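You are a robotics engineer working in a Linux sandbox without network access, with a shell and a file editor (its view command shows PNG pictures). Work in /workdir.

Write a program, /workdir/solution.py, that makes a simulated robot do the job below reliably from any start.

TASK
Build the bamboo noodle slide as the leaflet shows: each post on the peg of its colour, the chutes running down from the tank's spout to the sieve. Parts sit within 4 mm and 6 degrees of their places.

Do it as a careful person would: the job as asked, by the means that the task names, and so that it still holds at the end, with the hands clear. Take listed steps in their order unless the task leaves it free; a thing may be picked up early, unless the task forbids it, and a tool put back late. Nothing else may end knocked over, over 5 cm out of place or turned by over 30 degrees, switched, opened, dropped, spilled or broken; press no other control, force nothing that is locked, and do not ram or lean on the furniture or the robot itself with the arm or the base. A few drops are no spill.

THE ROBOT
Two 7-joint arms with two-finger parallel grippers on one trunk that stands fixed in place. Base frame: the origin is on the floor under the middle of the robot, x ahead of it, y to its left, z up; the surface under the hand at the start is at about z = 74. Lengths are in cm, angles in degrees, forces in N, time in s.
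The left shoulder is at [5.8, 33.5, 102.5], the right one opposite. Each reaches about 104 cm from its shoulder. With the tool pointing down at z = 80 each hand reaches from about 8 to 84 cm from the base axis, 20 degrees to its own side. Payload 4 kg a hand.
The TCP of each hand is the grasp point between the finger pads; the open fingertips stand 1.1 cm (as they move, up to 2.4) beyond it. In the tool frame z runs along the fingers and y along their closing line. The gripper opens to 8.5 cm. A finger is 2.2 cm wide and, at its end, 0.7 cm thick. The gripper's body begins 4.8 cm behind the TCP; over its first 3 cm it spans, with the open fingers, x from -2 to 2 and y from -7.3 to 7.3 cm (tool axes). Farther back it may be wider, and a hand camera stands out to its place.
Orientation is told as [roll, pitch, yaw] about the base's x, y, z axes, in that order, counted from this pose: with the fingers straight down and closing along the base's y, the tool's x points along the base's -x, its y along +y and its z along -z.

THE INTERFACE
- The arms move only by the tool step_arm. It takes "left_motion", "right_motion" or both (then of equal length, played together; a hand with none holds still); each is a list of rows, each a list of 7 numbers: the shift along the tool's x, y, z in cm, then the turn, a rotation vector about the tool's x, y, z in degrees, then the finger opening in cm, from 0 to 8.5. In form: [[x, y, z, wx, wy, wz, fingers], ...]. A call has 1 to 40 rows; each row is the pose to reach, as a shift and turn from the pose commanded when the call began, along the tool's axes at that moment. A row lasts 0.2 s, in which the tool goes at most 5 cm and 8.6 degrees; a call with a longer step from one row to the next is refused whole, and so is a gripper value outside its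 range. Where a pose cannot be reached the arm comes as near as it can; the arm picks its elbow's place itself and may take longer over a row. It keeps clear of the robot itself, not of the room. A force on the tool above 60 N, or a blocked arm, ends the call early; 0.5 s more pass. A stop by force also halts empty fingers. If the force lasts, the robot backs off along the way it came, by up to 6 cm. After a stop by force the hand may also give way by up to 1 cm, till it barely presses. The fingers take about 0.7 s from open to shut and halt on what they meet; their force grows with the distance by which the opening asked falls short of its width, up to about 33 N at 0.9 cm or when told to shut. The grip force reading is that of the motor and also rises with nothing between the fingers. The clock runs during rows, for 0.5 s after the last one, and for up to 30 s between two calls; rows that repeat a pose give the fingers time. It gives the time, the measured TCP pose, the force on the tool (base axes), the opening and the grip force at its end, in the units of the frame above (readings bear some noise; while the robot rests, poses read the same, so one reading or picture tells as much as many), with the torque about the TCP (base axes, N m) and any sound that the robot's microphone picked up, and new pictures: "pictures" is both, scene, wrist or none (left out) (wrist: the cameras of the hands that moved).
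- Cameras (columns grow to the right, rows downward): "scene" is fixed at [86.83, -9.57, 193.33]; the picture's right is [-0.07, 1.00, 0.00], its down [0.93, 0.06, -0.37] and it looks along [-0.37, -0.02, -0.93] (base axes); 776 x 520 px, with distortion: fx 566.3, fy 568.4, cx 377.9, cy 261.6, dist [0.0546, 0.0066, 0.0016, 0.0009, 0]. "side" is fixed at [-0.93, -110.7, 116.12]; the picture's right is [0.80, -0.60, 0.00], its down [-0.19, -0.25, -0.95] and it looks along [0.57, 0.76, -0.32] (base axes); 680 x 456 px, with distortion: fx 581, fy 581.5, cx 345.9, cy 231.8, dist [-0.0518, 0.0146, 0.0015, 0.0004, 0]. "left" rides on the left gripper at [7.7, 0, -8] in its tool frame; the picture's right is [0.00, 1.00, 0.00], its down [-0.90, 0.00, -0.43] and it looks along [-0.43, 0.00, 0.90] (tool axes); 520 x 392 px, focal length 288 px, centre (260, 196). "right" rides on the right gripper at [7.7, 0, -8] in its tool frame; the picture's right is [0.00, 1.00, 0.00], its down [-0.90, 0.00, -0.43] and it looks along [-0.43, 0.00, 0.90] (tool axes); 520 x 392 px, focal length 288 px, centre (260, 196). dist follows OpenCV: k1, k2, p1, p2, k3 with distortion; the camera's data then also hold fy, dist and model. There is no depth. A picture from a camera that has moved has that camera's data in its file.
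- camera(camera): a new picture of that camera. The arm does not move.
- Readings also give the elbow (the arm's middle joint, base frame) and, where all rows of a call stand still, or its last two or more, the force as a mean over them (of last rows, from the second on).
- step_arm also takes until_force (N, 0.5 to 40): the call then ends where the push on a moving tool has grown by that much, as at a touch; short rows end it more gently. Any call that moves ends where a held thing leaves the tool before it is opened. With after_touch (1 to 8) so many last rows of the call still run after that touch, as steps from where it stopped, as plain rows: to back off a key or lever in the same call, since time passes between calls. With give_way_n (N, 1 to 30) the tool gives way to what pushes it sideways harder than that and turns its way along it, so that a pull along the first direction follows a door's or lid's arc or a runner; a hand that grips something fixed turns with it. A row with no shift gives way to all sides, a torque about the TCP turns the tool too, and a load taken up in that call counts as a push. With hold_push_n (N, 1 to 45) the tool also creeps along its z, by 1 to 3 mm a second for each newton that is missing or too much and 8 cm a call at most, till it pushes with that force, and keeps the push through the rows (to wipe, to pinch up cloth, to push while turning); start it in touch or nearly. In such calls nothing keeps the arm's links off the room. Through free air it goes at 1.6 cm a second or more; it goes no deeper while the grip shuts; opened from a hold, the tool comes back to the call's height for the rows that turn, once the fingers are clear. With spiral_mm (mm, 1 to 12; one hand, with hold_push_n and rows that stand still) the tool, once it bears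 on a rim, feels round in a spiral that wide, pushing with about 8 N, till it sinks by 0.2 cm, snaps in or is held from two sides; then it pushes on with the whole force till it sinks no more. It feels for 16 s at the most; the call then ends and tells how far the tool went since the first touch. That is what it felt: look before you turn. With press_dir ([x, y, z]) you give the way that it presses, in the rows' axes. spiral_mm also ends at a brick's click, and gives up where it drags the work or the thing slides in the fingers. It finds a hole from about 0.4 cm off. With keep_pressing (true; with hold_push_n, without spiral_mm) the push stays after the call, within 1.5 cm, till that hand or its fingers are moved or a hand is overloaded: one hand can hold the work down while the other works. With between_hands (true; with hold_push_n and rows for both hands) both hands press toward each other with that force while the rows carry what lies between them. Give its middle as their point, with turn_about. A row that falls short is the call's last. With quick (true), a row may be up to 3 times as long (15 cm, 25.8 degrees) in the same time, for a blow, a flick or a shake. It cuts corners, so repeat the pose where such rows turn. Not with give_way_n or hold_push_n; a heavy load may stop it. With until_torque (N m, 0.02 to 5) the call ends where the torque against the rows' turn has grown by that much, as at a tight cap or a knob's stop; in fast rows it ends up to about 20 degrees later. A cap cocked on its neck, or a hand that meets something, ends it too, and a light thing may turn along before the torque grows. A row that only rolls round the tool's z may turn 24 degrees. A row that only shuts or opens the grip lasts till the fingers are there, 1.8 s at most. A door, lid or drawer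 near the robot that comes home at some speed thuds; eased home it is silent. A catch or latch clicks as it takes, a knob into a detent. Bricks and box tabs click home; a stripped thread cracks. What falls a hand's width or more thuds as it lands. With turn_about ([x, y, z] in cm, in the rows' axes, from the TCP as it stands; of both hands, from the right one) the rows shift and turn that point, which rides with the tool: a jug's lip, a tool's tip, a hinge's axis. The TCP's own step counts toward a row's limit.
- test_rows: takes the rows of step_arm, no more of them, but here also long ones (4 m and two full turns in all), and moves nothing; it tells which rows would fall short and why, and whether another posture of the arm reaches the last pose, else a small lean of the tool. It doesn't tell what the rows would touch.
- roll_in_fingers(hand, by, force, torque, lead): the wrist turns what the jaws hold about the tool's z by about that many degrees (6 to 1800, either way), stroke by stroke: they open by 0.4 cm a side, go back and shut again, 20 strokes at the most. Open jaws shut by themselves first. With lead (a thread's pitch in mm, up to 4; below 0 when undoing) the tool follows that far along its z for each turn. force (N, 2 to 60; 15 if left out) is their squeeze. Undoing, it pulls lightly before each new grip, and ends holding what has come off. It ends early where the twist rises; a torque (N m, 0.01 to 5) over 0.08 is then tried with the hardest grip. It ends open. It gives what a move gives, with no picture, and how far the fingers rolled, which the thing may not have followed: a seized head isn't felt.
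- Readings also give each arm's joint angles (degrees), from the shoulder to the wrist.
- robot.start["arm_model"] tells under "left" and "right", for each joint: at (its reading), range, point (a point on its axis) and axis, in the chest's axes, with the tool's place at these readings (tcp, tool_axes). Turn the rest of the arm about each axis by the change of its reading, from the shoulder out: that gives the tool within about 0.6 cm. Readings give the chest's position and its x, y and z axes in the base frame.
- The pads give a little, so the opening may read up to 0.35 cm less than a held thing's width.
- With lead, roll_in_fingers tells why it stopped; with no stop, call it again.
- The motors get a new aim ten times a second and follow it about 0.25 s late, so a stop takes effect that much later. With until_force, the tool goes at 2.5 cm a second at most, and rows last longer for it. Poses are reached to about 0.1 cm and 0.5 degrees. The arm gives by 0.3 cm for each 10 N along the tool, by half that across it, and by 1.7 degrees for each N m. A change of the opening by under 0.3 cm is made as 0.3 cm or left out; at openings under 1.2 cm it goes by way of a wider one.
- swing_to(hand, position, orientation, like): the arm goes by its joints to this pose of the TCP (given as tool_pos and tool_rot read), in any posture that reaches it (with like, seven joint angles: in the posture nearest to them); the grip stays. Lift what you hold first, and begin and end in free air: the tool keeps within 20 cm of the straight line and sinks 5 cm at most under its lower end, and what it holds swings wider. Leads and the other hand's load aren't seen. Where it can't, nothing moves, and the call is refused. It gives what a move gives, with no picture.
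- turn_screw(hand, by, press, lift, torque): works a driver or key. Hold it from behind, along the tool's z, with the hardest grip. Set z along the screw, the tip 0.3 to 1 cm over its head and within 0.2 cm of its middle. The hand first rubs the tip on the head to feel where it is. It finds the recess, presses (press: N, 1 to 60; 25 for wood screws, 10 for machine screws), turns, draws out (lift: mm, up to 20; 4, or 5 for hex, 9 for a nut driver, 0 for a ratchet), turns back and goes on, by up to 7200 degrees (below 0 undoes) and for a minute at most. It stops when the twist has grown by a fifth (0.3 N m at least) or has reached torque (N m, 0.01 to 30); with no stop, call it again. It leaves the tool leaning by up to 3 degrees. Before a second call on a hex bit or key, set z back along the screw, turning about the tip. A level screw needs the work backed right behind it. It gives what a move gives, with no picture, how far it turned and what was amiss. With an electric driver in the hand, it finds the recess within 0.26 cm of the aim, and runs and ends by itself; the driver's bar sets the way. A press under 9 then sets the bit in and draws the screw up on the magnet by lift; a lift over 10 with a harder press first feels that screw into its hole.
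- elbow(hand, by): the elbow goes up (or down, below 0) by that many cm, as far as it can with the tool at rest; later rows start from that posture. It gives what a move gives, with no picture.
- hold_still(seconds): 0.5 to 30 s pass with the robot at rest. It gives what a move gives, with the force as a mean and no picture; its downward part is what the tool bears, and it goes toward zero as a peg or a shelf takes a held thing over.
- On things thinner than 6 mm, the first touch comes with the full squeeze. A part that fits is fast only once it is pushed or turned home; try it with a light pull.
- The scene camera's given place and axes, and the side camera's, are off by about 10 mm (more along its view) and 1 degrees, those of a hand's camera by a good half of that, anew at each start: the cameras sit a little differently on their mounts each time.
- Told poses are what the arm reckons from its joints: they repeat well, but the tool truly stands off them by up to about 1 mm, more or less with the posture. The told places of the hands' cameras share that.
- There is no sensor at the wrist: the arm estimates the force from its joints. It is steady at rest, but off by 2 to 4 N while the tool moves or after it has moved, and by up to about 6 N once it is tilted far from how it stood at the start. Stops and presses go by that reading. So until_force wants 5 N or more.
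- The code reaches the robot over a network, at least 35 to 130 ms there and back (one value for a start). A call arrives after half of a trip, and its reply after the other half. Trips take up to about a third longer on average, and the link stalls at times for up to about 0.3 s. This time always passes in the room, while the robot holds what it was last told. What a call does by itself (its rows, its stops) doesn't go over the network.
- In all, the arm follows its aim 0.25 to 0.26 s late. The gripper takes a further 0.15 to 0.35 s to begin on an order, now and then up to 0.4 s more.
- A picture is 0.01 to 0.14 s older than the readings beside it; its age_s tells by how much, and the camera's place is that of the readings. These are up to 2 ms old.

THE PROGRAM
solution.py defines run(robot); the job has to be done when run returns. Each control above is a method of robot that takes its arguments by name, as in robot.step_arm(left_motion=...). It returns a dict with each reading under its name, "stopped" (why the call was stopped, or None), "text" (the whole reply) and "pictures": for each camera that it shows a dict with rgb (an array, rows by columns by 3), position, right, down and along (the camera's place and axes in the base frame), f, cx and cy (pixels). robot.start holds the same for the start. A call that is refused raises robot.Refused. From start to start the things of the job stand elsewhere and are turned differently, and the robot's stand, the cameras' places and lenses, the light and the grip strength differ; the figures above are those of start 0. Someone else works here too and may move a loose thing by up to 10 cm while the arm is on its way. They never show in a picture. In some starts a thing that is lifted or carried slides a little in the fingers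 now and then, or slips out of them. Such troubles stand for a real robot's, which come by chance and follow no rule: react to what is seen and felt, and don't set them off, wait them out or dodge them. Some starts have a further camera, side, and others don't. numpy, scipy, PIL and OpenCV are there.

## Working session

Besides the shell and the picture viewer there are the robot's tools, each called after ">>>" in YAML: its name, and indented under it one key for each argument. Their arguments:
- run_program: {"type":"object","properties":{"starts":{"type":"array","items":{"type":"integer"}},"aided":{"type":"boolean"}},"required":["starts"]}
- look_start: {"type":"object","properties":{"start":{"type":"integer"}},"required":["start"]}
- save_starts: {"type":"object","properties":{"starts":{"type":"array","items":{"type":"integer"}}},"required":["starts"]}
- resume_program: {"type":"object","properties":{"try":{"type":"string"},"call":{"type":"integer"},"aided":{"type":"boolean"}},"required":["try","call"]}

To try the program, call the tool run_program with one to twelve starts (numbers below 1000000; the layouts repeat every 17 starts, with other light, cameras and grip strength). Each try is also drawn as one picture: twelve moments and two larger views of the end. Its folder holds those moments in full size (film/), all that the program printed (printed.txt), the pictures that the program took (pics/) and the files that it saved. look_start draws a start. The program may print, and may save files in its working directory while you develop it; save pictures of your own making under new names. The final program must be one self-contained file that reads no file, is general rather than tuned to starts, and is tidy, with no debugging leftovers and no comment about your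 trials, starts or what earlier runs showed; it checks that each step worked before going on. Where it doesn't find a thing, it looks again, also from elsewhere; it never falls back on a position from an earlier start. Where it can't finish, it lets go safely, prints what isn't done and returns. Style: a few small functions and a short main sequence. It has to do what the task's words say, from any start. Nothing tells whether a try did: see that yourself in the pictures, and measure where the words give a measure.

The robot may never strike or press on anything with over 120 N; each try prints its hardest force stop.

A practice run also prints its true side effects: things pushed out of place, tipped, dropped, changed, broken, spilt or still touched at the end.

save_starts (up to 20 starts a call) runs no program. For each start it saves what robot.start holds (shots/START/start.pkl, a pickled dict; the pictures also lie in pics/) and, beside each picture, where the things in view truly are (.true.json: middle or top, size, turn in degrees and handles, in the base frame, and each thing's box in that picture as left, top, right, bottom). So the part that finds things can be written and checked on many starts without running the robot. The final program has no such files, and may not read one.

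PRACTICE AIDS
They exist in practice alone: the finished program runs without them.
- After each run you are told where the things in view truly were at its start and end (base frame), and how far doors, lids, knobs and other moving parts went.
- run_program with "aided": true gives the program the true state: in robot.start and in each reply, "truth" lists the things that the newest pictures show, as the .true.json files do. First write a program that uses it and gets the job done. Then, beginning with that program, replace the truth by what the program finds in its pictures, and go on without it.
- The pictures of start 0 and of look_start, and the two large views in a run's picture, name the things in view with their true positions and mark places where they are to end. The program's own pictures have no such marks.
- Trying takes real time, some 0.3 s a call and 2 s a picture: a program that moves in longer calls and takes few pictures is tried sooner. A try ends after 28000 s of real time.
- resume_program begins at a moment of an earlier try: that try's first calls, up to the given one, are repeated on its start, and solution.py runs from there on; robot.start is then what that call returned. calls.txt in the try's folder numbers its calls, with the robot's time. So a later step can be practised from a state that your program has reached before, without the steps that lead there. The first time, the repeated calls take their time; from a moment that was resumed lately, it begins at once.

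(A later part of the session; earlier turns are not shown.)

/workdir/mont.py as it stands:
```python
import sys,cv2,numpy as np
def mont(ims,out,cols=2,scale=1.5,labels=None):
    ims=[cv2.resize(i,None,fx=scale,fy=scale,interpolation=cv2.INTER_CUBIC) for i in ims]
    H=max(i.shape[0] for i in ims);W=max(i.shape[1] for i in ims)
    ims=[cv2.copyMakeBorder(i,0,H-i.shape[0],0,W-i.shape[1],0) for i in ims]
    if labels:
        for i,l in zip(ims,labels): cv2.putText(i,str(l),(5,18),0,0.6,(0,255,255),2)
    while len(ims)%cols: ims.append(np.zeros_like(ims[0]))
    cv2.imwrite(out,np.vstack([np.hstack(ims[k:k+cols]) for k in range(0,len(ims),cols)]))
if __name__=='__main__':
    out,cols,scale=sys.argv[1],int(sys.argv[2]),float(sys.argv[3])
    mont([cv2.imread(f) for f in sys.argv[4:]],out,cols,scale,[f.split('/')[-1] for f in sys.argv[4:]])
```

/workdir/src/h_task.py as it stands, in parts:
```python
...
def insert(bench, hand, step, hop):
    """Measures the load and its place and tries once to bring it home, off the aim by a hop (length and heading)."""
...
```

View /workdir/v/a.png

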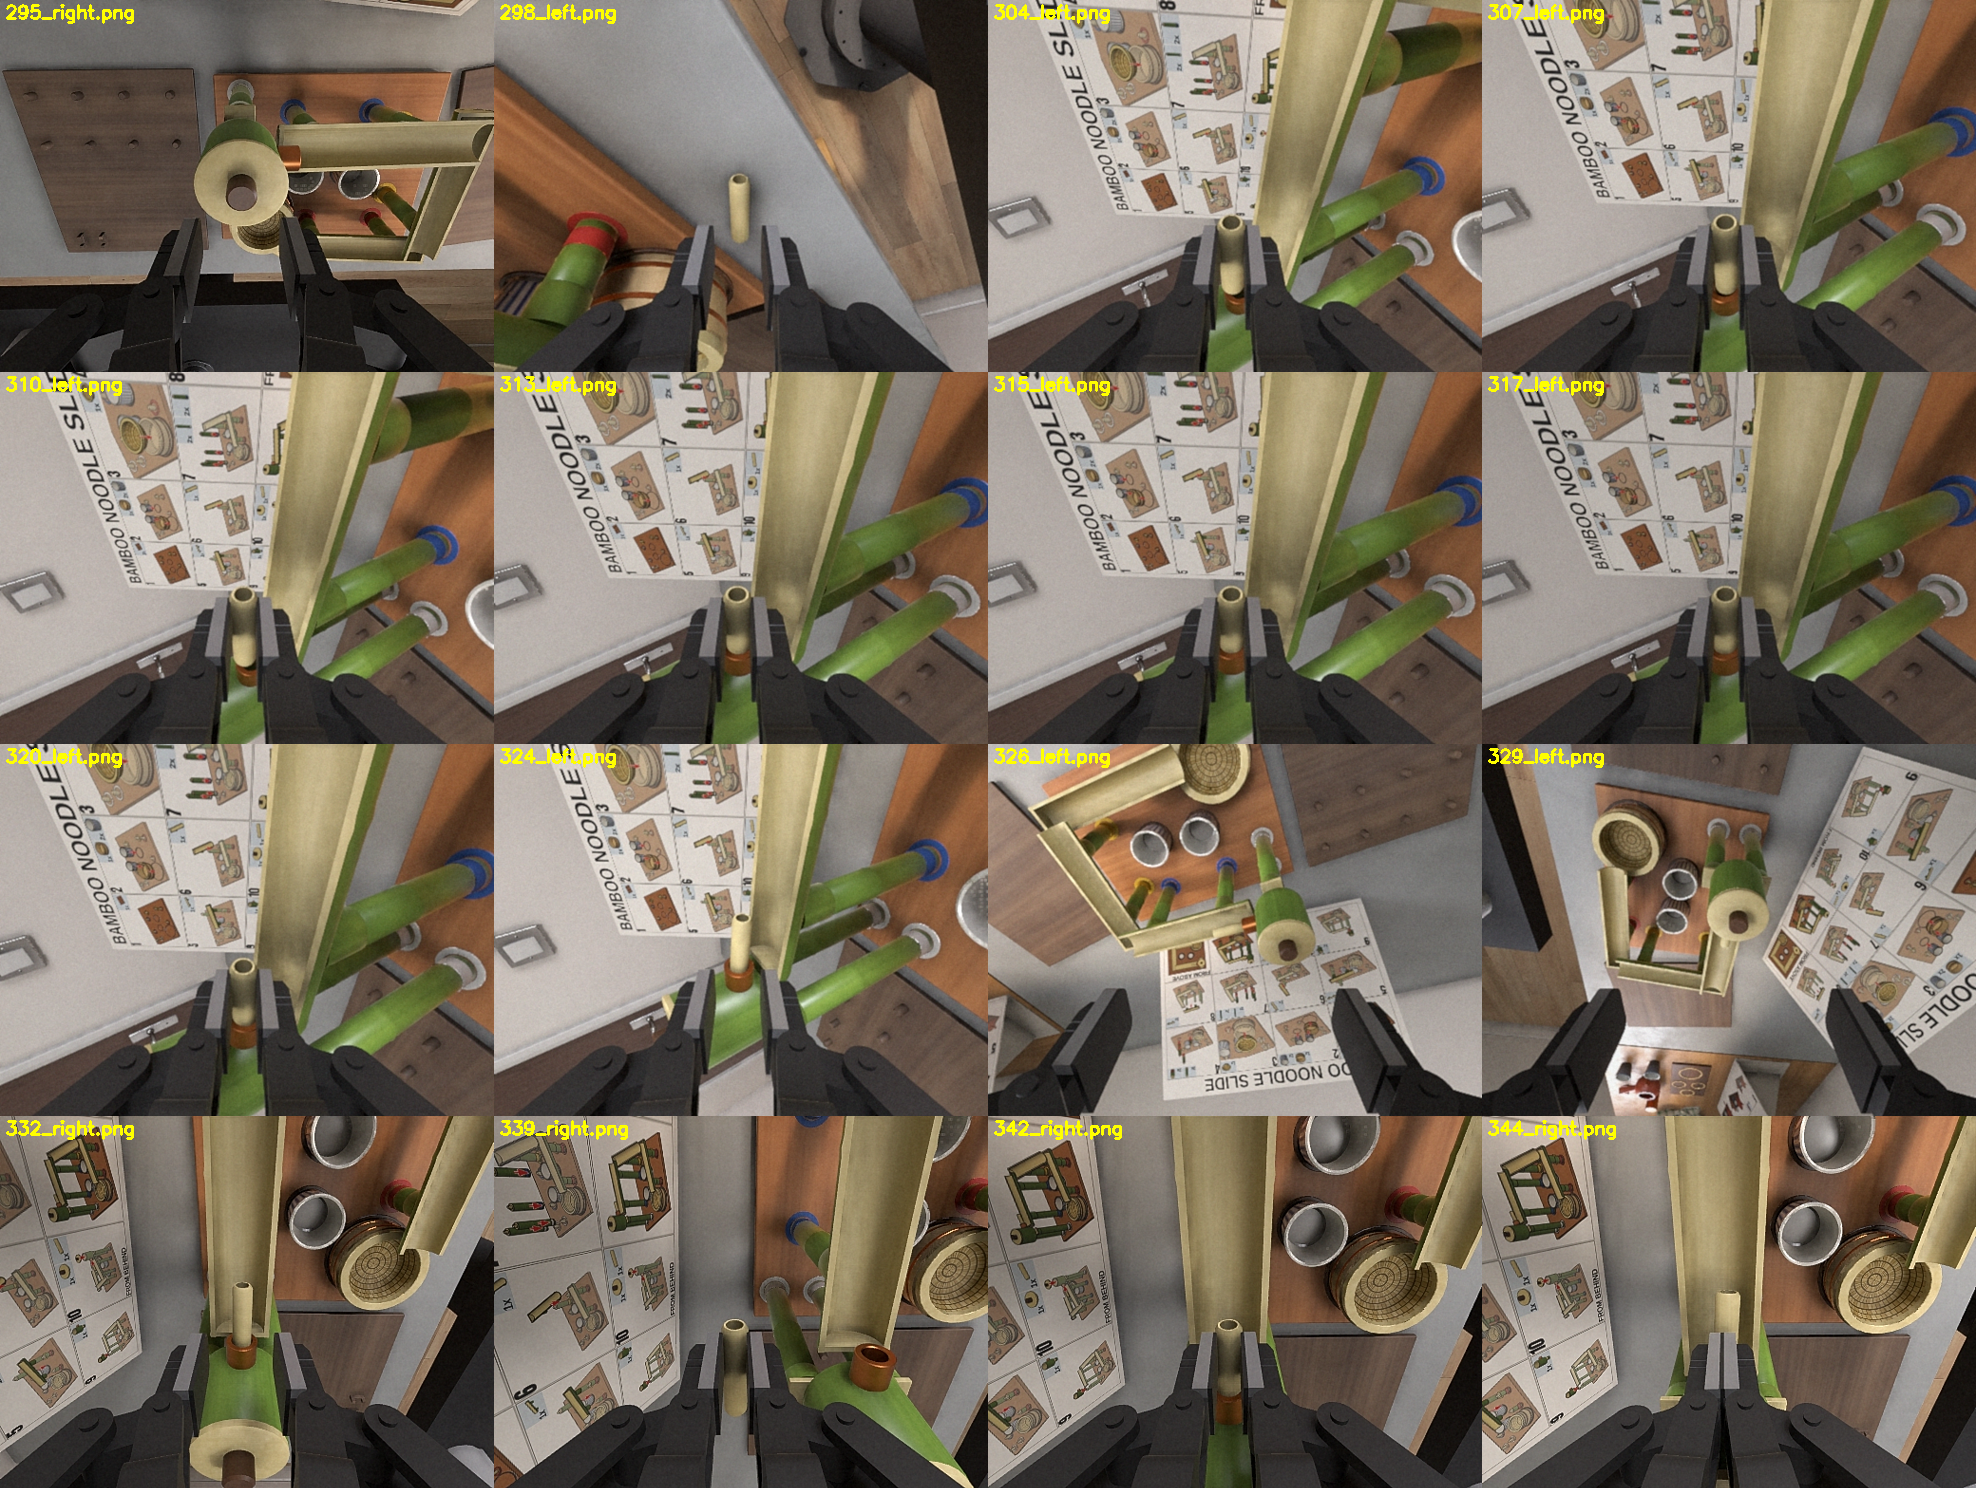

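```bash
cd /workdir && P=runs/055_start128/pics; cat $P/342_right.json | head -c 900; echo; sed -n '255,310p' runs/055_start128/calls.txt | awk '{printf "%s:%s:%s ", $1,$2,substr($4,1,3)}'; echo; python - <<'EOF'
import cv2,numpy as np,sys
sys.path.insert(0,'.')
from mont import mont
P='runs/055_start128/pics/'
ims=[];L=[]
for n,box in (('317_left',(180,200)),('320_left',(180,200)),('324_left',(180,160)),('332_right',(180,150)),('339_right',(180,190)),('342_right',(180,190)),('344_right',(180,160)),('346_right',None)):
    im=cv2.imread(P+n+'.png')
    ims.append(im[box[1]:box[1]+150,box[0]:box[0]+160] if box else cv2.resize(im,(160,150))); L.append(n)
mont(ims,'v/a.png',4,3,L)
EOF
```

```text
{"position": [55.09, -26.57, 104.07], "right": [-1.0, 0.0031, -0.0051], "down": [0.0005, 0.8889, 0.4582], "along": [0.0059, 0.4582, -0.8889], "f": 288.3, "cx": 260.0, "cy": 196.0, "age_s": 0.042}
255:621.0:cam 256:628.3:ste 257:635.7:ste 258:635.8:cam 259:638.7:ste 260:639.9:ste 261:641.5:ste 262:646.7:ste 263:646.8:cam 264:649.7:ste 265:652.7:ste 266:652.8:cam 267:654.8:ste 268:656.9:ste 269:657.0:cam 270:659.7:ste 271:662.7:ste 272:662.8:cam 273:666.8:ste 274:666.9:cam 275:671.0:ste 276:671.0:cam 277:675.8:ste 278:675.9:cam 279:677.9:ste 280:679.1:ste 281:680.9:ste 282:681.0:cam 283:687.2:ste 284:687.4:cam 285:696.1:ste 286:697.2:ste 287:697.3:cam 288:703.3:ste 289:708.0:ste 290:708.2:cam 291:711.0:ste 292:712.4:ste 293:714.2:ste 294:715.9:ste 295:718.0:ste 296:718.2:cam 297:722.4:ste 298:725.4:ste 299:725.5:cam 300:728.8:ste 301:728.9:cam 302:732.9:ste 303:733.0:cam 304:737.0:ste 305:737.1:cam 306:739.3:ste 307:742.2:ste 308:742.3:cam 309:745.7:ste 310:745.8:cam 
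```

View /workdir/v/a.png

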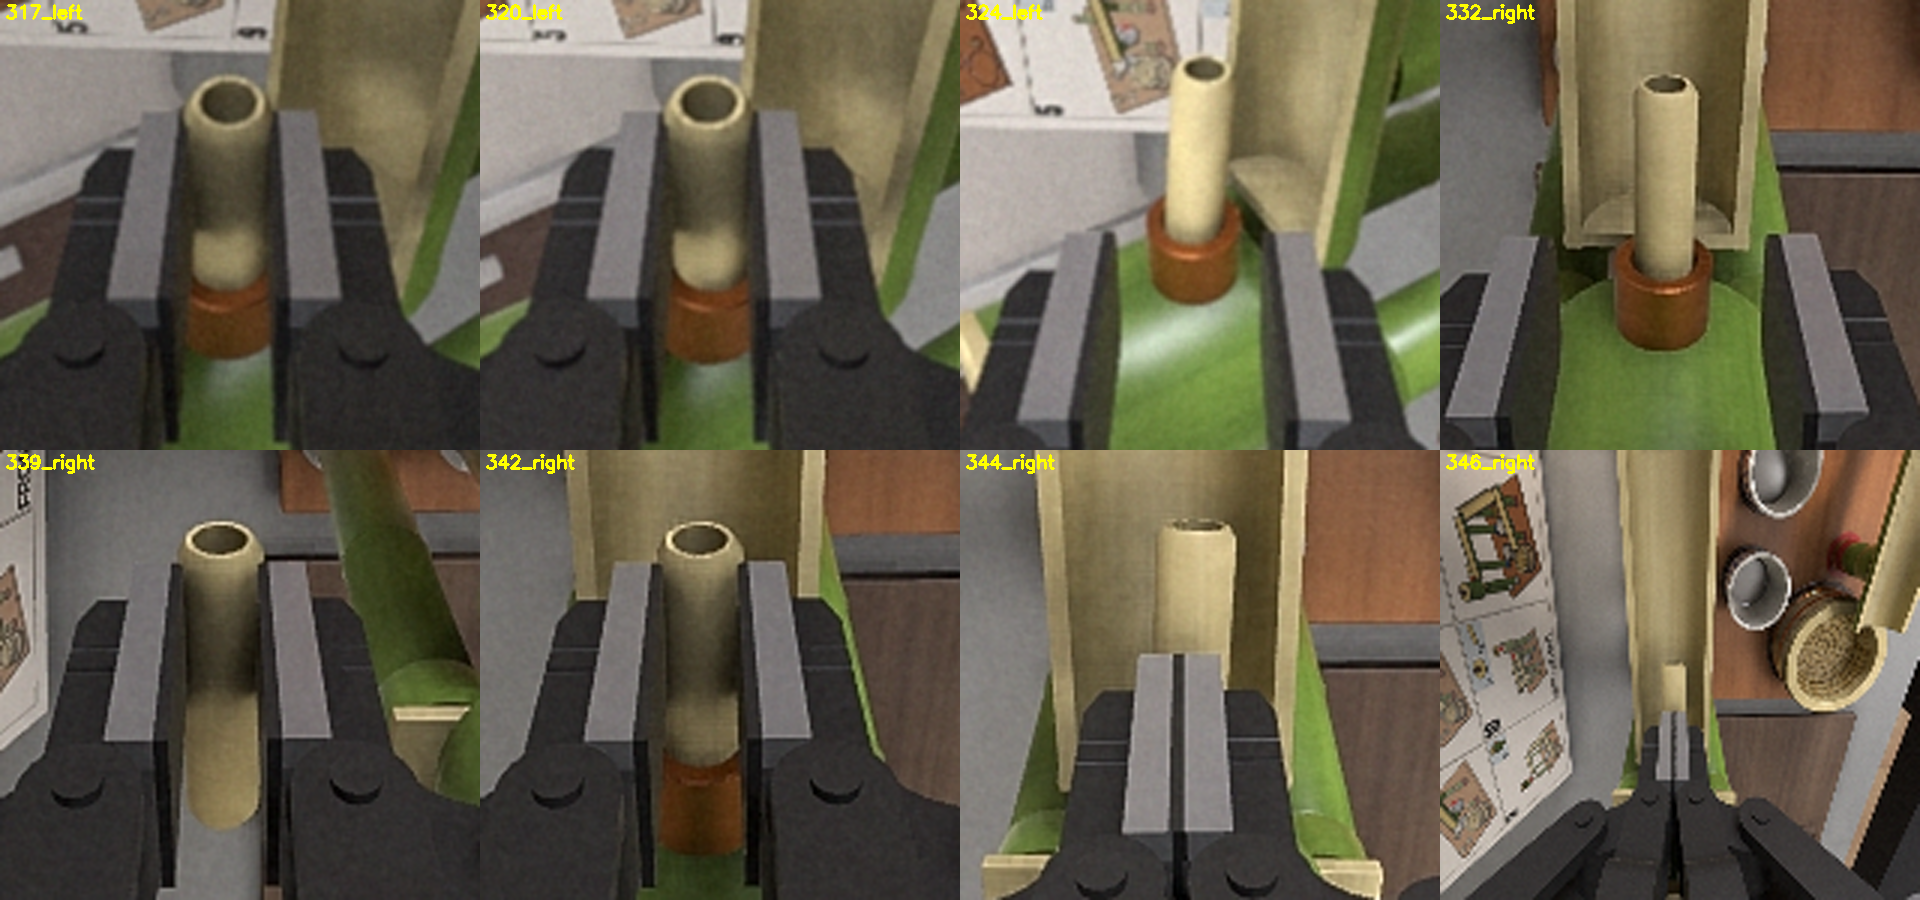

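```bash
cd /workdir && cat > solution.py <<'EOF'
def run(robot):
    print(robot.start["text"].replace("\n", " | ")[:1100])
    t = robot.camera(camera="scene").get("truth")
    t = t["things"] if isinstance(t, dict) else t
    for x in t:
        if "spout" in x["name"] or "water" in x["name"]:
            print(x)
EOF
```

```text
(no output)
```

>>> resume_program:
  try: "055_start128"
  call: 289
  aided: true

```text
start 128: the program ran to its end; ended at 708 s after 1 calls; force stops 0; side effects: none; picture: runs/056_start128/film.png
truly, at the start (base frame, cm): noodle slide base middle [47.0, -24.0, 75.7], turned -90.0 degrees; red-banded bamboo post middle [50.9, -2.4, 77.3], turned -90.0 degrees; red-banded bamboo post middle [56.0, 2.7, 77.3], turned -59.0 degrees; yellow-banded bamboo post middle [50.9, 3.8, 79.2], turned -90.0 degrees; yellow-banded bamboo post middle [63.5, -17.2, 78.4], turned 164.0 degrees; blue-banded bamboo post middle [50.9, 10.0, 81.1], turned -90.0 degrees; blue-banded bamboo post middle [57.7, 10.1, 81.1], turned -90.0 degrees; white-banded bamboo post middle [50.8, 16.2, 82.8], turned -90.0 degrees; white-banded bamboo post middle [57.6, 16.3, 82.8], turned -90.0 degrees; bamboo chute middle [46.0, -56.2, 77.2], turned 99.0 degrees; bamboo chute middle [52.7, -55.1, 77.2], turned 99.0 degrees; bamboo chute middle [59.4, -54.0, 77.2], turned -81.0 degrees; bamboo water tank middle [42.2, 13.9, 78.8], turned -90.0 degrees; cane spout middle [30.2, -17.7, 74.6], turned -125.0 degrees; tank lid middle [33.3, -2.0, 76.1], turned -38.0 degrees; striped dipping cup middle [43.5, -1.5, 77.1], turned -106.0 degrees
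truly, at the end (base frame, cm): noodle slide base middle [47.0, -24.0, 75.7], turned -90.0 degrees; red-banded bamboo post middle [37.9, -33.1, 78.1], turned -45.0 degrees; red-banded bamboo post middle [37.9, -22.1, 78.1], turned -104.0 degrees; yellow-banded bamboo post middle [53.4, -34.5, 80.0], turned -90.0 degrees; yellow-banded bamboo post middle [42.5, -34.5, 80.0], turned 164.0 degrees; blue-banded bamboo post middle [55.2, -19.0, 81.9], turned -90.0 degrees; blue-banded bamboo post middle [55.3, -30.0, 81.9], turned 75.0 degrees; white-banded bamboo post middle [52.6, -11.8, 83.6], turned -91.0 degrees; white-banded bamboo post middle [57.8, -11.8, 83.6], turned -90.0 degrees; bamboo chute middle [37.9, -27.6, 82.0], turned 90.0 degrees; bamboo chute middle [55.2, -24.5, 89.6], turned -90.0 degrees; bamboo chute middle [48.0, -34.5, 85.8], turned -180.0 degrees; bamboo water tank middle [55.2, -12.6, 94.6], turned -91.0 degrees; cane spout middle [55.1, -17.5, 93.9], turned -90.0 degrees; tank lid middle [55.2, -11.8, 99.2], turned -39.0 degrees; striped dipping cup middle [47.6, -20.1, 77.9], turned -105.0 degrees
time_s: 708.0 | left_tool_pos: [41.78, 61.93, 107.75] | left_tool_rot: [0.2, -0.1, -179.8] | left_contact_force: [0.5, -0.6, 1.3] | left_torque: [-0.01, -0.1, -0.06] | left_gripper_width: 8.52 | left_grip_force: 0.1 | left_joint angles: [-40.1, 20.7, -1.5, 75.0, 0.5, 84.5, 38.5] | left_elbow: [17.01, 43.0, 141.79] | right_tool_pos: [55.23, -19.36, 100.42] | right_tool_rot: [0.1, -5.7, 91.7] | right_contact_force: [1.0, 0.6, -2.3] | right_torque: [-0.15, 0.14, 0.08] | right_gripper_width: 2.96 | right_grip_force: 0.1 | right_joint angles: [23.1, 28.9, 18.5, 77.0, -15.1, 75.3, -91.3] | right_elbow: [25.08, -25.5, 139.2] | right joints allow a turn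 about the tool's z of: [110.0, -320.0] | chest position: [-0.01, -0.01, 102.47] | chest axes: [[1.0, 0.0, 0.0], [0.0, 1.0, 0.0], [0.0, 0.0, 1.0]]
{'name': 'bamboo water tank', 'centre': [55.2, -12.6, 94.6], 'size': [7.4, 7.7, 8.0], 'yaw': -91.0, 'tilt': 0, 'foot_top_z': [90.6, 98.6]}
{'name': 'cane spout', 'centre': [55.1, -17.5, 93.9], 'size': [5.2, 1.2, 1.2], 'yaw': -90.0, 'tilt': 112, 'foot_top_z': [92.9, 94.8]}
```

>>> resume_program:
  try: "055_start128"
  call: 298
  aided: true

```text
start 128: the program ran to its end; ended at 726 s after 1 calls; force stops 0; side effects: slide spout is still touched; picture: runs/057_start128/film.png
truly, at the start (base frame, cm): noodle slide base middle [47.0, -24.0, 75.7], turned -90.0 degrees; red-banded bamboo post middle [50.9, -2.4, 77.3], turned -90.0 degrees; red-banded bamboo post middle [56.0, 2.7, 77.3], turned -59.0 degrees; yellow-banded bamboo post middle [50.9, 3.8, 79.2], turned -90.0 degrees; yellow-banded bamboo post middle [63.5, -17.2, 78.4], turned 164.0 degrees; blue-banded bamboo post middle [50.9, 10.0, 81.1], turned -90.0 degrees; blue-banded bamboo post middle [57.7, 10.1, 81.1], turned -90.0 degrees; white-banded bamboo post middle [50.8, 16.2, 82.8], turned -90.0 degrees; white-banded bamboo post middle [57.6, 16.3, 82.8], turned -90.0 degrees; bamboo chute middle [46.0, -56.2, 77.2], turned 99.0 degrees; bamboo chute middle [52.7, -55.1, 77.2], turned 99.0 degrees; bamboo chute middle [59.4, -54.0, 77.2], turned -81.0 degrees; bamboo water tank middle [42.2, 13.9, 78.8], turned -90.0 degrees; cane spout middle [30.2, -17.7, 74.6], turned -125.0 degrees; tank lid middle [33.3, -2.0, 76.1], turned -38.0 degrees; striped dipping cup middle [43.5, -1.5, 77.1], turned -106.0 degrees
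truly, at the end (base frame, cm): noodle slide base middle [47.0, -24.0, 75.7], turned -90.0 degrees; red-banded bamboo post middle [37.9, -33.1, 78.1], turned -45.0 degrees; red-banded bamboo post middle [37.9, -22.1, 78.1], turned -104.0 degrees; yellow-banded bamboo post middle [53.4, -34.5, 80.0], turned -90.0 degrees; yellow-banded bamboo post middle [42.5, -34.5, 80.0], turned 164.0 degrees; blue-banded bamboo post middle [55.2, -19.0, 81.9], turned -90.0 degrees; blue-banded bamboo post middle [55.3, -30.0, 81.9], turned 75.0 degrees; white-banded bamboo post middle [52.6, -11.8, 83.6], turned -90.0 degrees; white-banded bamboo post middle [57.8, -11.8, 83.6], turned -90.0 degrees; bamboo chute middle [37.9, -27.6, 82.0], turned 90.0 degrees; bamboo chute middle [55.2, -24.5, 89.6], turned -90.0 degrees; bamboo chute middle [48.0, -34.5, 85.8], turned -180.0 degrees; bamboo water tank middle [55.2, -12.5, 94.6], turned -90.0 degrees; cane spout middle [55.2, -17.2, 94.0], turned -90.0 degrees; tank lid middle [55.2, -11.7, 99.2], turned -38.0 degrees; striped dipping cup middle [47.6, -20.1, 77.9], turned -105.0 degrees
time_s: 725.4 | left_tool_pos: [41.78, 61.93, 107.76] | left_tool_rot: [0.2, -0.1, -179.8] | left_contact_force: [-0.3, -0.4, 1.7] | left_torque: [-0.02, -0.27, -0.03] | left_gripper_width: 8.52 | left_grip_force: 0.1 | left_joint angles: [-40.1, 20.7, -1.4, 75.0, 0.5, 84.5, 38.5] | left_elbow: [17.01, 43.0, 141.79] | right_tool_pos: [55.13, -18.58, 96.38] | right_tool_rot: [-0.3, -1.8, 89.8] | right_contact_force: [1.3, -1.8, -2.0] | right_torque: [0.25, -0.01, 0.06] | right_gripper_width: 1.16 | right_grip_force: 42.3 | right_joint angles: [27.2, 31.2, 19.7, 81.0, -12.5, 69.1, -96.0] | right_elbow: [25.78, -23.5, 138.4] | right joints allow a turn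 about the tool's z of: [110.0, -330.0] | chest position: [-0.01, -0.01, 102.47] | chest axes: [[1.0, 0.0, 0.0], [0.0, 1.0, 0.0], [0.0, 0.0, 1.0]]
{'name': 'bamboo water tank', 'centre': [55.2, -12.5, 94.6], 'size': [7.4, 7.7, 8.0], 'yaw': -90.0, 'tilt': 0, 'foot_top_z': [90.6, 98.6]}
{'name': 'cane spout', 'centre': [55.2, -17.2, 94.0], 'size': [5.2, 1.2, 1.2], 'yaw': -90.0, 'tilt': 112, 'foot_top_z': [93.2, 94.8]}
```

>>> resume_program:
  try: "055_start128"
  call: 300
  aided: true

```text
start 128: the program ran to its end; ended at 729 s after 1 calls; force stops 0; side effects: none; picture: runs/058_start128/film.png
truly, at the start (base frame, cm): noodle slide base middle [47.0, -24.0, 75.7], turned -90.0 degrees; red-banded bamboo post middle [50.9, -2.4, 77.3], turned -90.0 degrees; red-banded bamboo post middle [56.0, 2.7, 77.3], turned -59.0 degrees; yellow-banded bamboo post middle [50.9, 3.8, 79.2], turned -90.0 degrees; yellow-banded bamboo post middle [63.5, -17.2, 78.4], turned 164.0 degrees; blue-banded bamboo post middle [50.9, 10.0, 81.1], turned -90.0 degrees; blue-banded bamboo post middle [57.7, 10.1, 81.1], turned -90.0 degrees; white-banded bamboo post middle [50.8, 16.2, 82.8], turned -90.0 degrees; white-banded bamboo post middle [57.6, 16.3, 82.8], turned -90.0 degrees; bamboo chute middle [46.0, -56.2, 77.2], turned 99.0 degrees; bamboo chute middle [52.7, -55.1, 77.2], turned 99.0 degrees; bamboo chute middle [59.4, -54.0, 77.2], turned -81.0 degrees; bamboo water tank middle [42.2, 13.9, 78.8], turned -90.0 degrees; cane spout middle [30.2, -17.7, 74.6], turned -125.0 degrees; tank lid middle [33.3, -2.0, 76.1], turned -38.0 degrees; striped dipping cup middle [43.5, -1.5, 77.1], turned -106.0 degrees
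truly, at the end (base frame, cm): noodle slide base middle [47.0, -24.0, 75.7], turned -90.0 degrees; red-banded bamboo post middle [37.9, -33.1, 78.1], turned -45.0 degrees; red-banded bamboo post middle [37.9, -22.1, 78.1], turned -104.0 degrees; yellow-banded bamboo post middle [53.4, -34.5, 80.0], turned -90.0 degrees; yellow-banded bamboo post middle [42.5, -34.5, 80.0], turned 164.0 degrees; blue-banded bamboo post middle [55.2, -19.0, 81.9], turned -90.0 degrees; blue-banded bamboo post middle [55.3, -30.0, 81.9], turned 75.0 degrees; white-banded bamboo post middle [52.6, -11.8, 83.6], turned -91.0 degrees; white-banded bamboo post middle [57.8, -11.9, 83.6], turned -90.0 degrees; bamboo chute middle [37.9, -27.6, 82.0], turned 90.0 degrees; bamboo chute middle [55.2, -24.5, 89.6], turned -90.0 degrees; bamboo chute middle [48.0, -34.5, 85.8], turned -180.0 degrees; bamboo water tank middle [55.2, -13.3, 94.6], turned -92.0 degrees; cane spout middle [55.0, -18.0, 93.1], turned -93.0 degrees; tank lid middle [55.2, -13.4, 99.3], turned -44.0 degrees; striped dipping cup middle [47.6, -20.1, 77.9], turned -105.0 degrees
time_s: 728.8 | left_tool_pos: [41.79, 61.93, 107.76] | left_tool_rot: [0.2, -0.1, -179.8] | left_contact_force: [-2.2, -0.7, 1.2] | left_torque: [-0.1, -0.64, 0.1] | left_gripper_width: 8.52 | left_grip_force: 0.1 | left_joint angles: [-40.1, 20.7, -1.4, 75.0, 0.5, 84.5, 38.5] | left_elbow: [17.01, 43.0, 141.79] | right_tool_pos: [55.07, -18.39, 96.29] | right_tool_rot: [-0.3, -1.6, 90.1] | right_contact_force: [0.0, 0.3, -2.9] | right_torque: [-0.06, -0.1, 0.18] | right_gripper_width: 0.0 | right_grip_force: 34.2 | right_joint angles: [27.5, 31.2, 19.8, 81.1, -12.5, 69.0, -95.9] | right_elbow: [25.78, -23.3, 138.3] | right joints allow a turn about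 the tool's z of: [110.0, -330.0] | chest position: [-0.01, -0.01, 102.47] | chest axes: [[1.0, 0.0, 0.0], [0.0, 1.0, 0.0], [0.0, 0.0, 1.0]] | stopped in row 14 (right hand): the held thing left the tool; the commanded pose is now the measured one
{'name': 'bamboo water tank', 'centre': [55.2, -13.3, 94.6], 'size': [7.4, 7.7, 8.0], 'yaw': -92.0, 'tilt': 10, 'foot_top_z': [90.1, 99.2]}
{'name': 'cane spout', 'centre': [55.0, -18.0, 93.1], 'size': [5.2, 1.2, 1.2], 'yaw': -93.0, 'tilt': 121, 'foot_top_z': [91.7, 94.5]}
```

>>> resume_program:
  try: "055_start128"
  call: 277
  aided: true

```text
start 128: the program ran to its end; ended at 676 s after 1 calls; force stops 0; side effects: slide spout is still touched; picture: runs/059_start128/film.png
truly, at the start (base frame, cm): noodle slide base middle [47.0, -24.0, 75.7], turned -90.0 degrees; red-banded bamboo post middle [50.9, -2.4, 77.3], turned -90.0 degrees; red-banded bamboo post middle [56.0, 2.7, 77.3], turned -59.0 degrees; yellow-banded bamboo post middle [50.9, 3.8, 79.2], turned -90.0 degrees; yellow-banded bamboo post middle [63.5, -17.2, 78.4], turned 164.0 degrees; blue-banded bamboo post middle [50.9, 10.0, 81.1], turned -90.0 degrees; blue-banded bamboo post middle [57.7, 10.1, 81.1], turned -90.0 degrees; white-banded bamboo post middle [50.8, 16.2, 82.8], turned -90.0 degrees; white-banded bamboo post middle [57.6, 16.3, 82.8], turned -90.0 degrees; bamboo chute middle [46.0, -56.2, 77.2], turned 99.0 degrees; bamboo chute middle [52.7, -55.1, 77.2], turned 99.0 degrees; bamboo chute middle [59.4, -54.0, 77.2], turned -81.0 degrees; bamboo water tank middle [42.2, 13.9, 78.8], turned -90.0 degrees; cane spout middle [30.2, -17.7, 74.6], turned -125.0 degrees; tank lid middle [33.3, -2.0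, 76.1], turned -38.0 degrees; striped dipping cup middle [43.5, -1.5, 77.1], turned -106.0 degrees
truly, at the end (base frame, cm): noodle slide base middle [47.0, -24.0, 75.7], turned -90.0 degrees; red-banded bamboo post middle [37.9, -33.1, 78.1], turned -45.0 degrees; red-banded bamboo post middle [37.9, -22.1, 78.1], turned -104.0 degrees; yellow-banded bamboo post middle [53.4, -34.5, 80.0], turned -90.0 degrees; yellow-banded bamboo post middle [42.5, -34.5, 80.0], turned 164.0 degrees; blue-banded bamboo post middle [55.2, -19.0, 81.9], turned -90.0 degrees; blue-banded bamboo post middle [55.3, -30.0, 81.9], turned 75.0 degrees; white-banded bamboo post middle [52.6, -11.6, 83.6], turned -91.0 degrees; white-banded bamboo post middle [57.8, -11.6, 83.6], turned -90.0 degrees; bamboo chute middle [37.9, -27.6, 82.0], turned 90.0 degrees; bamboo chute middle [55.2, -24.5, 89.6], turned -90.0 degrees; bamboo chute middle [48.0, -34.5, 85.8], turned -180.0 degrees; bamboo water tank middle [55.1, -12.5, 94.7], turned -91.0 degrees; cane spout middle [55.1, -17.2, 93.8], turned -91.0 degrees; tank lid middle [55.2, -12.1, 99.3], turned -39.0 degrees; striped dipping cup middle [47.6, -20.1, 77.9], turned -105.0 degrees
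time_s: 675.8 | left_tool_pos: [53.13, -18.96, 94.93] | left_tool_rot: [-60.7, -7.4, 102.0] | left_contact_force: [-2.1, 0.5, 3.0] | left_torque: [-0.05, -0.28, -0.03] | left_gripper_width: 1.2 | left_grip_force: 42.2 | left_joint angles: [82.3, 59.3, 27.8, 61.8, 42.7, 62.6, -6.9] | left_elbow: [11.51, -2.9, 123.69] | right_tool_pos: [41.94, -62.01, 107.74] | right_tool_rot: [-0.1, 0.1, -180.0] | right_contact_force: [1.9, 0.8, -1.1] | right_torque: [-0.22, 0.06, 0.01] | right_gripper_width: 8.52 | right_grip_force: 0.1 | right_joint angles: [-32.4, 20.7, 10.2, 75.2, -3.8, 84.5, 42.4] | right_elbow: [18.38, -41.5, 141.8] | left joints allow a turn about the tool's z of: [190.0, -220.0] | chest position: [-0.01, -0.01, 102.47] | chest axes: [[1.0, 0.0, 0.0], [0.0, 1.0, 0.0], [0.0, 0.0, 1.0]]
{'name': 'bamboo water tank', 'centre': [55.1, -12.5, 94.7], 'size': [7.4, 7.7, 8.0], 'yaw': -91.0, 'tilt': 4, 'foot_top_z': [90.4, 98.9]}
{'name': 'cane spout', 'centre': [55.1, -17.2, 93.8], 'size': [5.2, 1.2, 1.2], 'yaw': -91.0, 'tilt': 103, 'foot_top_z': [93.1, 94.6]}
```

```bash
cd /workdir && grep -n "class View" -A48 src/c_sight.py | cut -c1-150; grep -n "def crowding" -B22 -A16 src/f_plan.py | cut -c1-150; grep -n "def seat" -B3 -A14 src/g_look.py; grep -n "def goal" -A12 src/g_look.py; grep -n "def exit_of" -A8 src/g_look.py;  grep -n "def settled" -A14 src/*.py
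```

```text
60:class View:
61-    """A picture from a hand's camera."""
62-
63-    def __init__(self, hand, picture):
64-        axes = Rotation.from_matrix(np.c_[picture["right"], picture["down"], picture["along"]])
65-        self.hand, self.told, self.raw = hand, frame(axes.as_matrix(), picture["position"]), picture["rgb"]
66-        self.focal, self.middle = picture["f"], np.array([picture["cx"], picture["cy"]]) - 0.5
67-        self.size = np.array(self.raw.shape[1::-1])
68-        self.gripper = Thing(gripper_of(round(min(hand.read("gripper_width"), 8.5), 1)), hand.pose)
69-
70-    @property
71-    def T(self):
72-        return self.told @ self.hand.mount
73-
74-    @cached_property
75-    def rgb(self):
76-        return cv2.GaussianBlur((self.raw / self.hand.grey).astype("f4"), (0, 0), 0.7)
77-
78-    @cached_property
79-    def odds(self):
80-        return paint_odds(self.rgb)
81-
82-    def project(self, points):
83-        """Pixels and depths of points; those behind the camera land outside the picture."""
84-        own = (points - self.T[:3, 3]) @ self.T[:3, :3]
85-        depth = np.maximum(own[..., 2:], 1e-3)
86-        return own[..., :2] / depth * self.focal + self.middle, depth[..., 0]
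87-
88-    def inside(self, spots, margin=2):
89-        return ((spots > margin) & (spots < self.size - 1 - margin)).all(-1)
90-
91-    def rays(self, spots):
92-        return unit(np.c_[(spots - self.middle) / self.focal, np.ones(len(spots))]) @ self.T[:3, :3].T
93-
94-    def cast(self, things, spots):
95-        """What the pixels should show; the camera's own gripper is the last owner."""
96-        return cast([*things, self.gripper], self.T[:3, 3], self.rays(spots))
97-
98-    def chance(self, paints, spots):
99-        column, row = np.moveaxis(np.clip(np.rint(spots), 0, self.size - 1).astype(int), -1, 0)
100-        return self.odds[paints % FACE, row, column] / 255
101-
102-    def flattened(self, image, plane, cells, beyond=0):
103-        """An image of this view laid on a grid of cells along a frame's x (rows) and y (columns)."""
104-        lens = np.array([[self.focal, 0, self.middle[0]], [0, self.focal, self.middle[1]], [0, 0, 1]])
105-        warp = lens @ (inv(self.T) @ plane)[:3, [1, 0, 3]] * (CELL, CELL, 1)
106-        return cv2.warpPerspective(image, warp, cells[::-1], borderValue=beyond,
107-                                   flags=cv2.WARP_INVERSE_MAP | cv2.INTER_NEAREST)
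108-
39-        return np.min(points[:, 2] - ground(points, self.things, 0.3))
40-
41-    def distance(self, points, reach):
42-        return self.tree.query(points, distance_upper_bound=reach)[0].min()
43-
44-    def covers(self, thing, way):
45-        """Whether a part lies across a thing's way out."""
46-        eye, parts = thing.centre + 300 * way, [other for other in self.things if other.shape.grips]
47-        return np.sum(cast(parts, eye, unit(thing.skin - eye))[0] < norm(thing.skin - eye, axis=1) - 1.2) > 8
48-
49-    def gaps(self, side, T, boxes, load=None):
50-        """How far an arm with its tool at a pose, and its load, stay from the things and from the ground."""
51-        corners = np.vstack([np.c_[boxes[:, x], y * boxes[:, 3], boxes[:, 4]] for x in (0, 1) for y in (-1, 1)])
52-        _, _, (elbow,), (wrist,) = posture(side, T[None])
53-        arm = np.linspace(wrist, elbow, 8)
54-        aside = min(box_gap(boxes, moved(inv(T), self.points)), self.distance(arm, 12) - 7)
55-        above = min(self.height(moved(T, corners)), self.height(arm) - 7)
56-        if load is not None:
57-            skin = moved(T @ load.T, load.shape.skin[::4])
58-            aside, above = min(aside, self.distance(skin, 3)), min(above, self.height(skin))
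59-        return aside, above
60-
61:    def crowding(self, side, T, grip):
62-        """The cost of the gripper's nearness to things while it opens or shuts at a pose, or lifts from there."""
63-        aside, above = self.gaps(side, T, gripper_boxes(grip.width, grip.opening))
64-        if aside < self.margin or above < 0.6 * self.margin:
65-            return np.inf
66-        if T[2, 2] > -0.99:
67-            lifted = [self.gaps(side, shift(z=z) @ T, gripper_boxes(grip.width, grip.width))[0] for z in (2.5, 6)]
68-            aside = min(aside, *lifted)
69-        return 8 * max(0, 1 - aside / 1.3) ** 2 if aside >= self.margin else np.inf
70-
71-    def cheapest(self, side, poses, costs, grip, bound=np.inf):
72-        """Of poses with costs of their own, the one that costs least with its crowding, if under a bound."""
73-        best = None
74-        for index in np.argsort(costs):
75-            if costs[index] >= bound:
76-                break
77-            key = side, poses[index].tobytes(), grip.opening
58-    def placed(self, shape):
59-        return [thing for thing in self.built.values() if thing.shape is shape]
60-
61:    def seat(self, index, thing):
62-        """Notes a thing as built, level and at the height of its place."""
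63-        goal = self.goal(STEPS[index])
64-        self.built[index] = Thing(thing.shape, shift(*(thing.centre - moved(goal, thing.shape.centre))[:2]) @ goal)
65-
66-    def add(self, thing):
67-        """Notes a thing as built if it sits in a vacant place of its kind, and else as loose."""
68-        for index, goal in self.vacancies(thing.shape).items():
69-            if sits_at(thing, goal):
70-                return self.seat(index, thing)
71-        self.loose.append(settled(thing, self.things()))
72-
73-    def remove(self, thing):
74-        self.loose = [other for other in self.loose if other is not thing]
75-        self.built = {index: other for index, other in self.built.items() if other is not thing}
94:    def goal(self, step):
95-        """Where a step's part belongs, given where the parts that carry it really stand."""
96-        goal = self.base.T @ step.T
97-        if not step.anchors:
98-            return goal
99-        meant = np.array([moved(self.base.T @ STEPS[k].T, point) for k, point in step.anchors])
100-        found = np.array([moved(self.built[k].T, point) for k, point in step.anchors])
101-        yaw = heading(found[-1] - found[0]) - heading(meant[-1] - meant[0])
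102-        offset = step.share * (found - meant).mean(0)[:2]
103-        return nudged(goal, np.r_[offset, 0, 0, 0, yaw], moved(inv(goal), meant.mean(0)))
104-
105-
106-def viewpoint(place, yaw, off):
88:    def exit_of(self, thing):
89-        """The direction in which a thing leaves where it is: up, unless it sticks in a place entered otherwise."""
90-        ways = [self.way(step) for step in STEPS if step.shape is thing.shape
91-                and norm(thing.centre - moved(self.base.T @ step.T, step.shape.centre)) < 2]
92-        return -ways[0] if ways else UP
93-
94-    def goal(self, step):
95-        """Where a step's part belongs, given where the parts that carry it really stand."""
96-        goal = self.base.T @ step.T
src/e_bench.py:108:def settled(thing, others):
src/e_bench.py-109-    """A thing put exactly on the ground, and exactly level, where it nearly is so."""
src/e_bench.py-110-    T = thing.T
src/e_bench.py-111-    for rest in thing.shape.rests:
src/e_bench.py-112-        up = T[:3, :3] @ rest[2, :3] if thing.shape is not SPOUT else unit(UP - T[:3, 2] * T[2, 2])
src/e_bench.py-113-        if angle(up, UP) < 2.5:
src/e_bench.py-114-            T = nudged(T, np.r_[0, 0, 0, unit(np.cross(up, UP)) * angle(up, UP)], thing.shape.centre)
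src/e_bench.py-115-    skin = moved(T, thing.shape.skin)
src/e_bench.py-116-    sunk = np.max(ground(skin, others, -0.3) - skin[:, 2])
src/e_bench.py-117-    return Thing(thing.shape, shift(z=sunk) @ T if abs(sunk) < 0.45 else T)
src/e_bench.py-118-
src/e_bench.py-119-
src/e_bench.py-120-def overlaps(thing, others):
src/e_bench.py-121-    near = [other.skin for other in others if norm(other.centre - thing.centre) < other.shape.radius + 2]
src/e_bench.py-122-    return bool(near) and np.mean(cKDTree(np.vstack(near)).query(thing.skin)[0] < 0.25) > 0.3
```

```bash
cd /workdir && cp /tmp/final_b.py solution.py && cmp solution.py runs/055_start128/solution.py && echo same_as_055 && for f in src/*.py; do cmp $f /tmp/src_055/$(basename $f); done; ls dev/extra.py 2>&1; ls runs | tail -5
```

```text
same_as_055
ls: cannot access 'dev/extra.py': No such file or directory
055_start128
056_start128
057_start128
058_start128
059_start128
```

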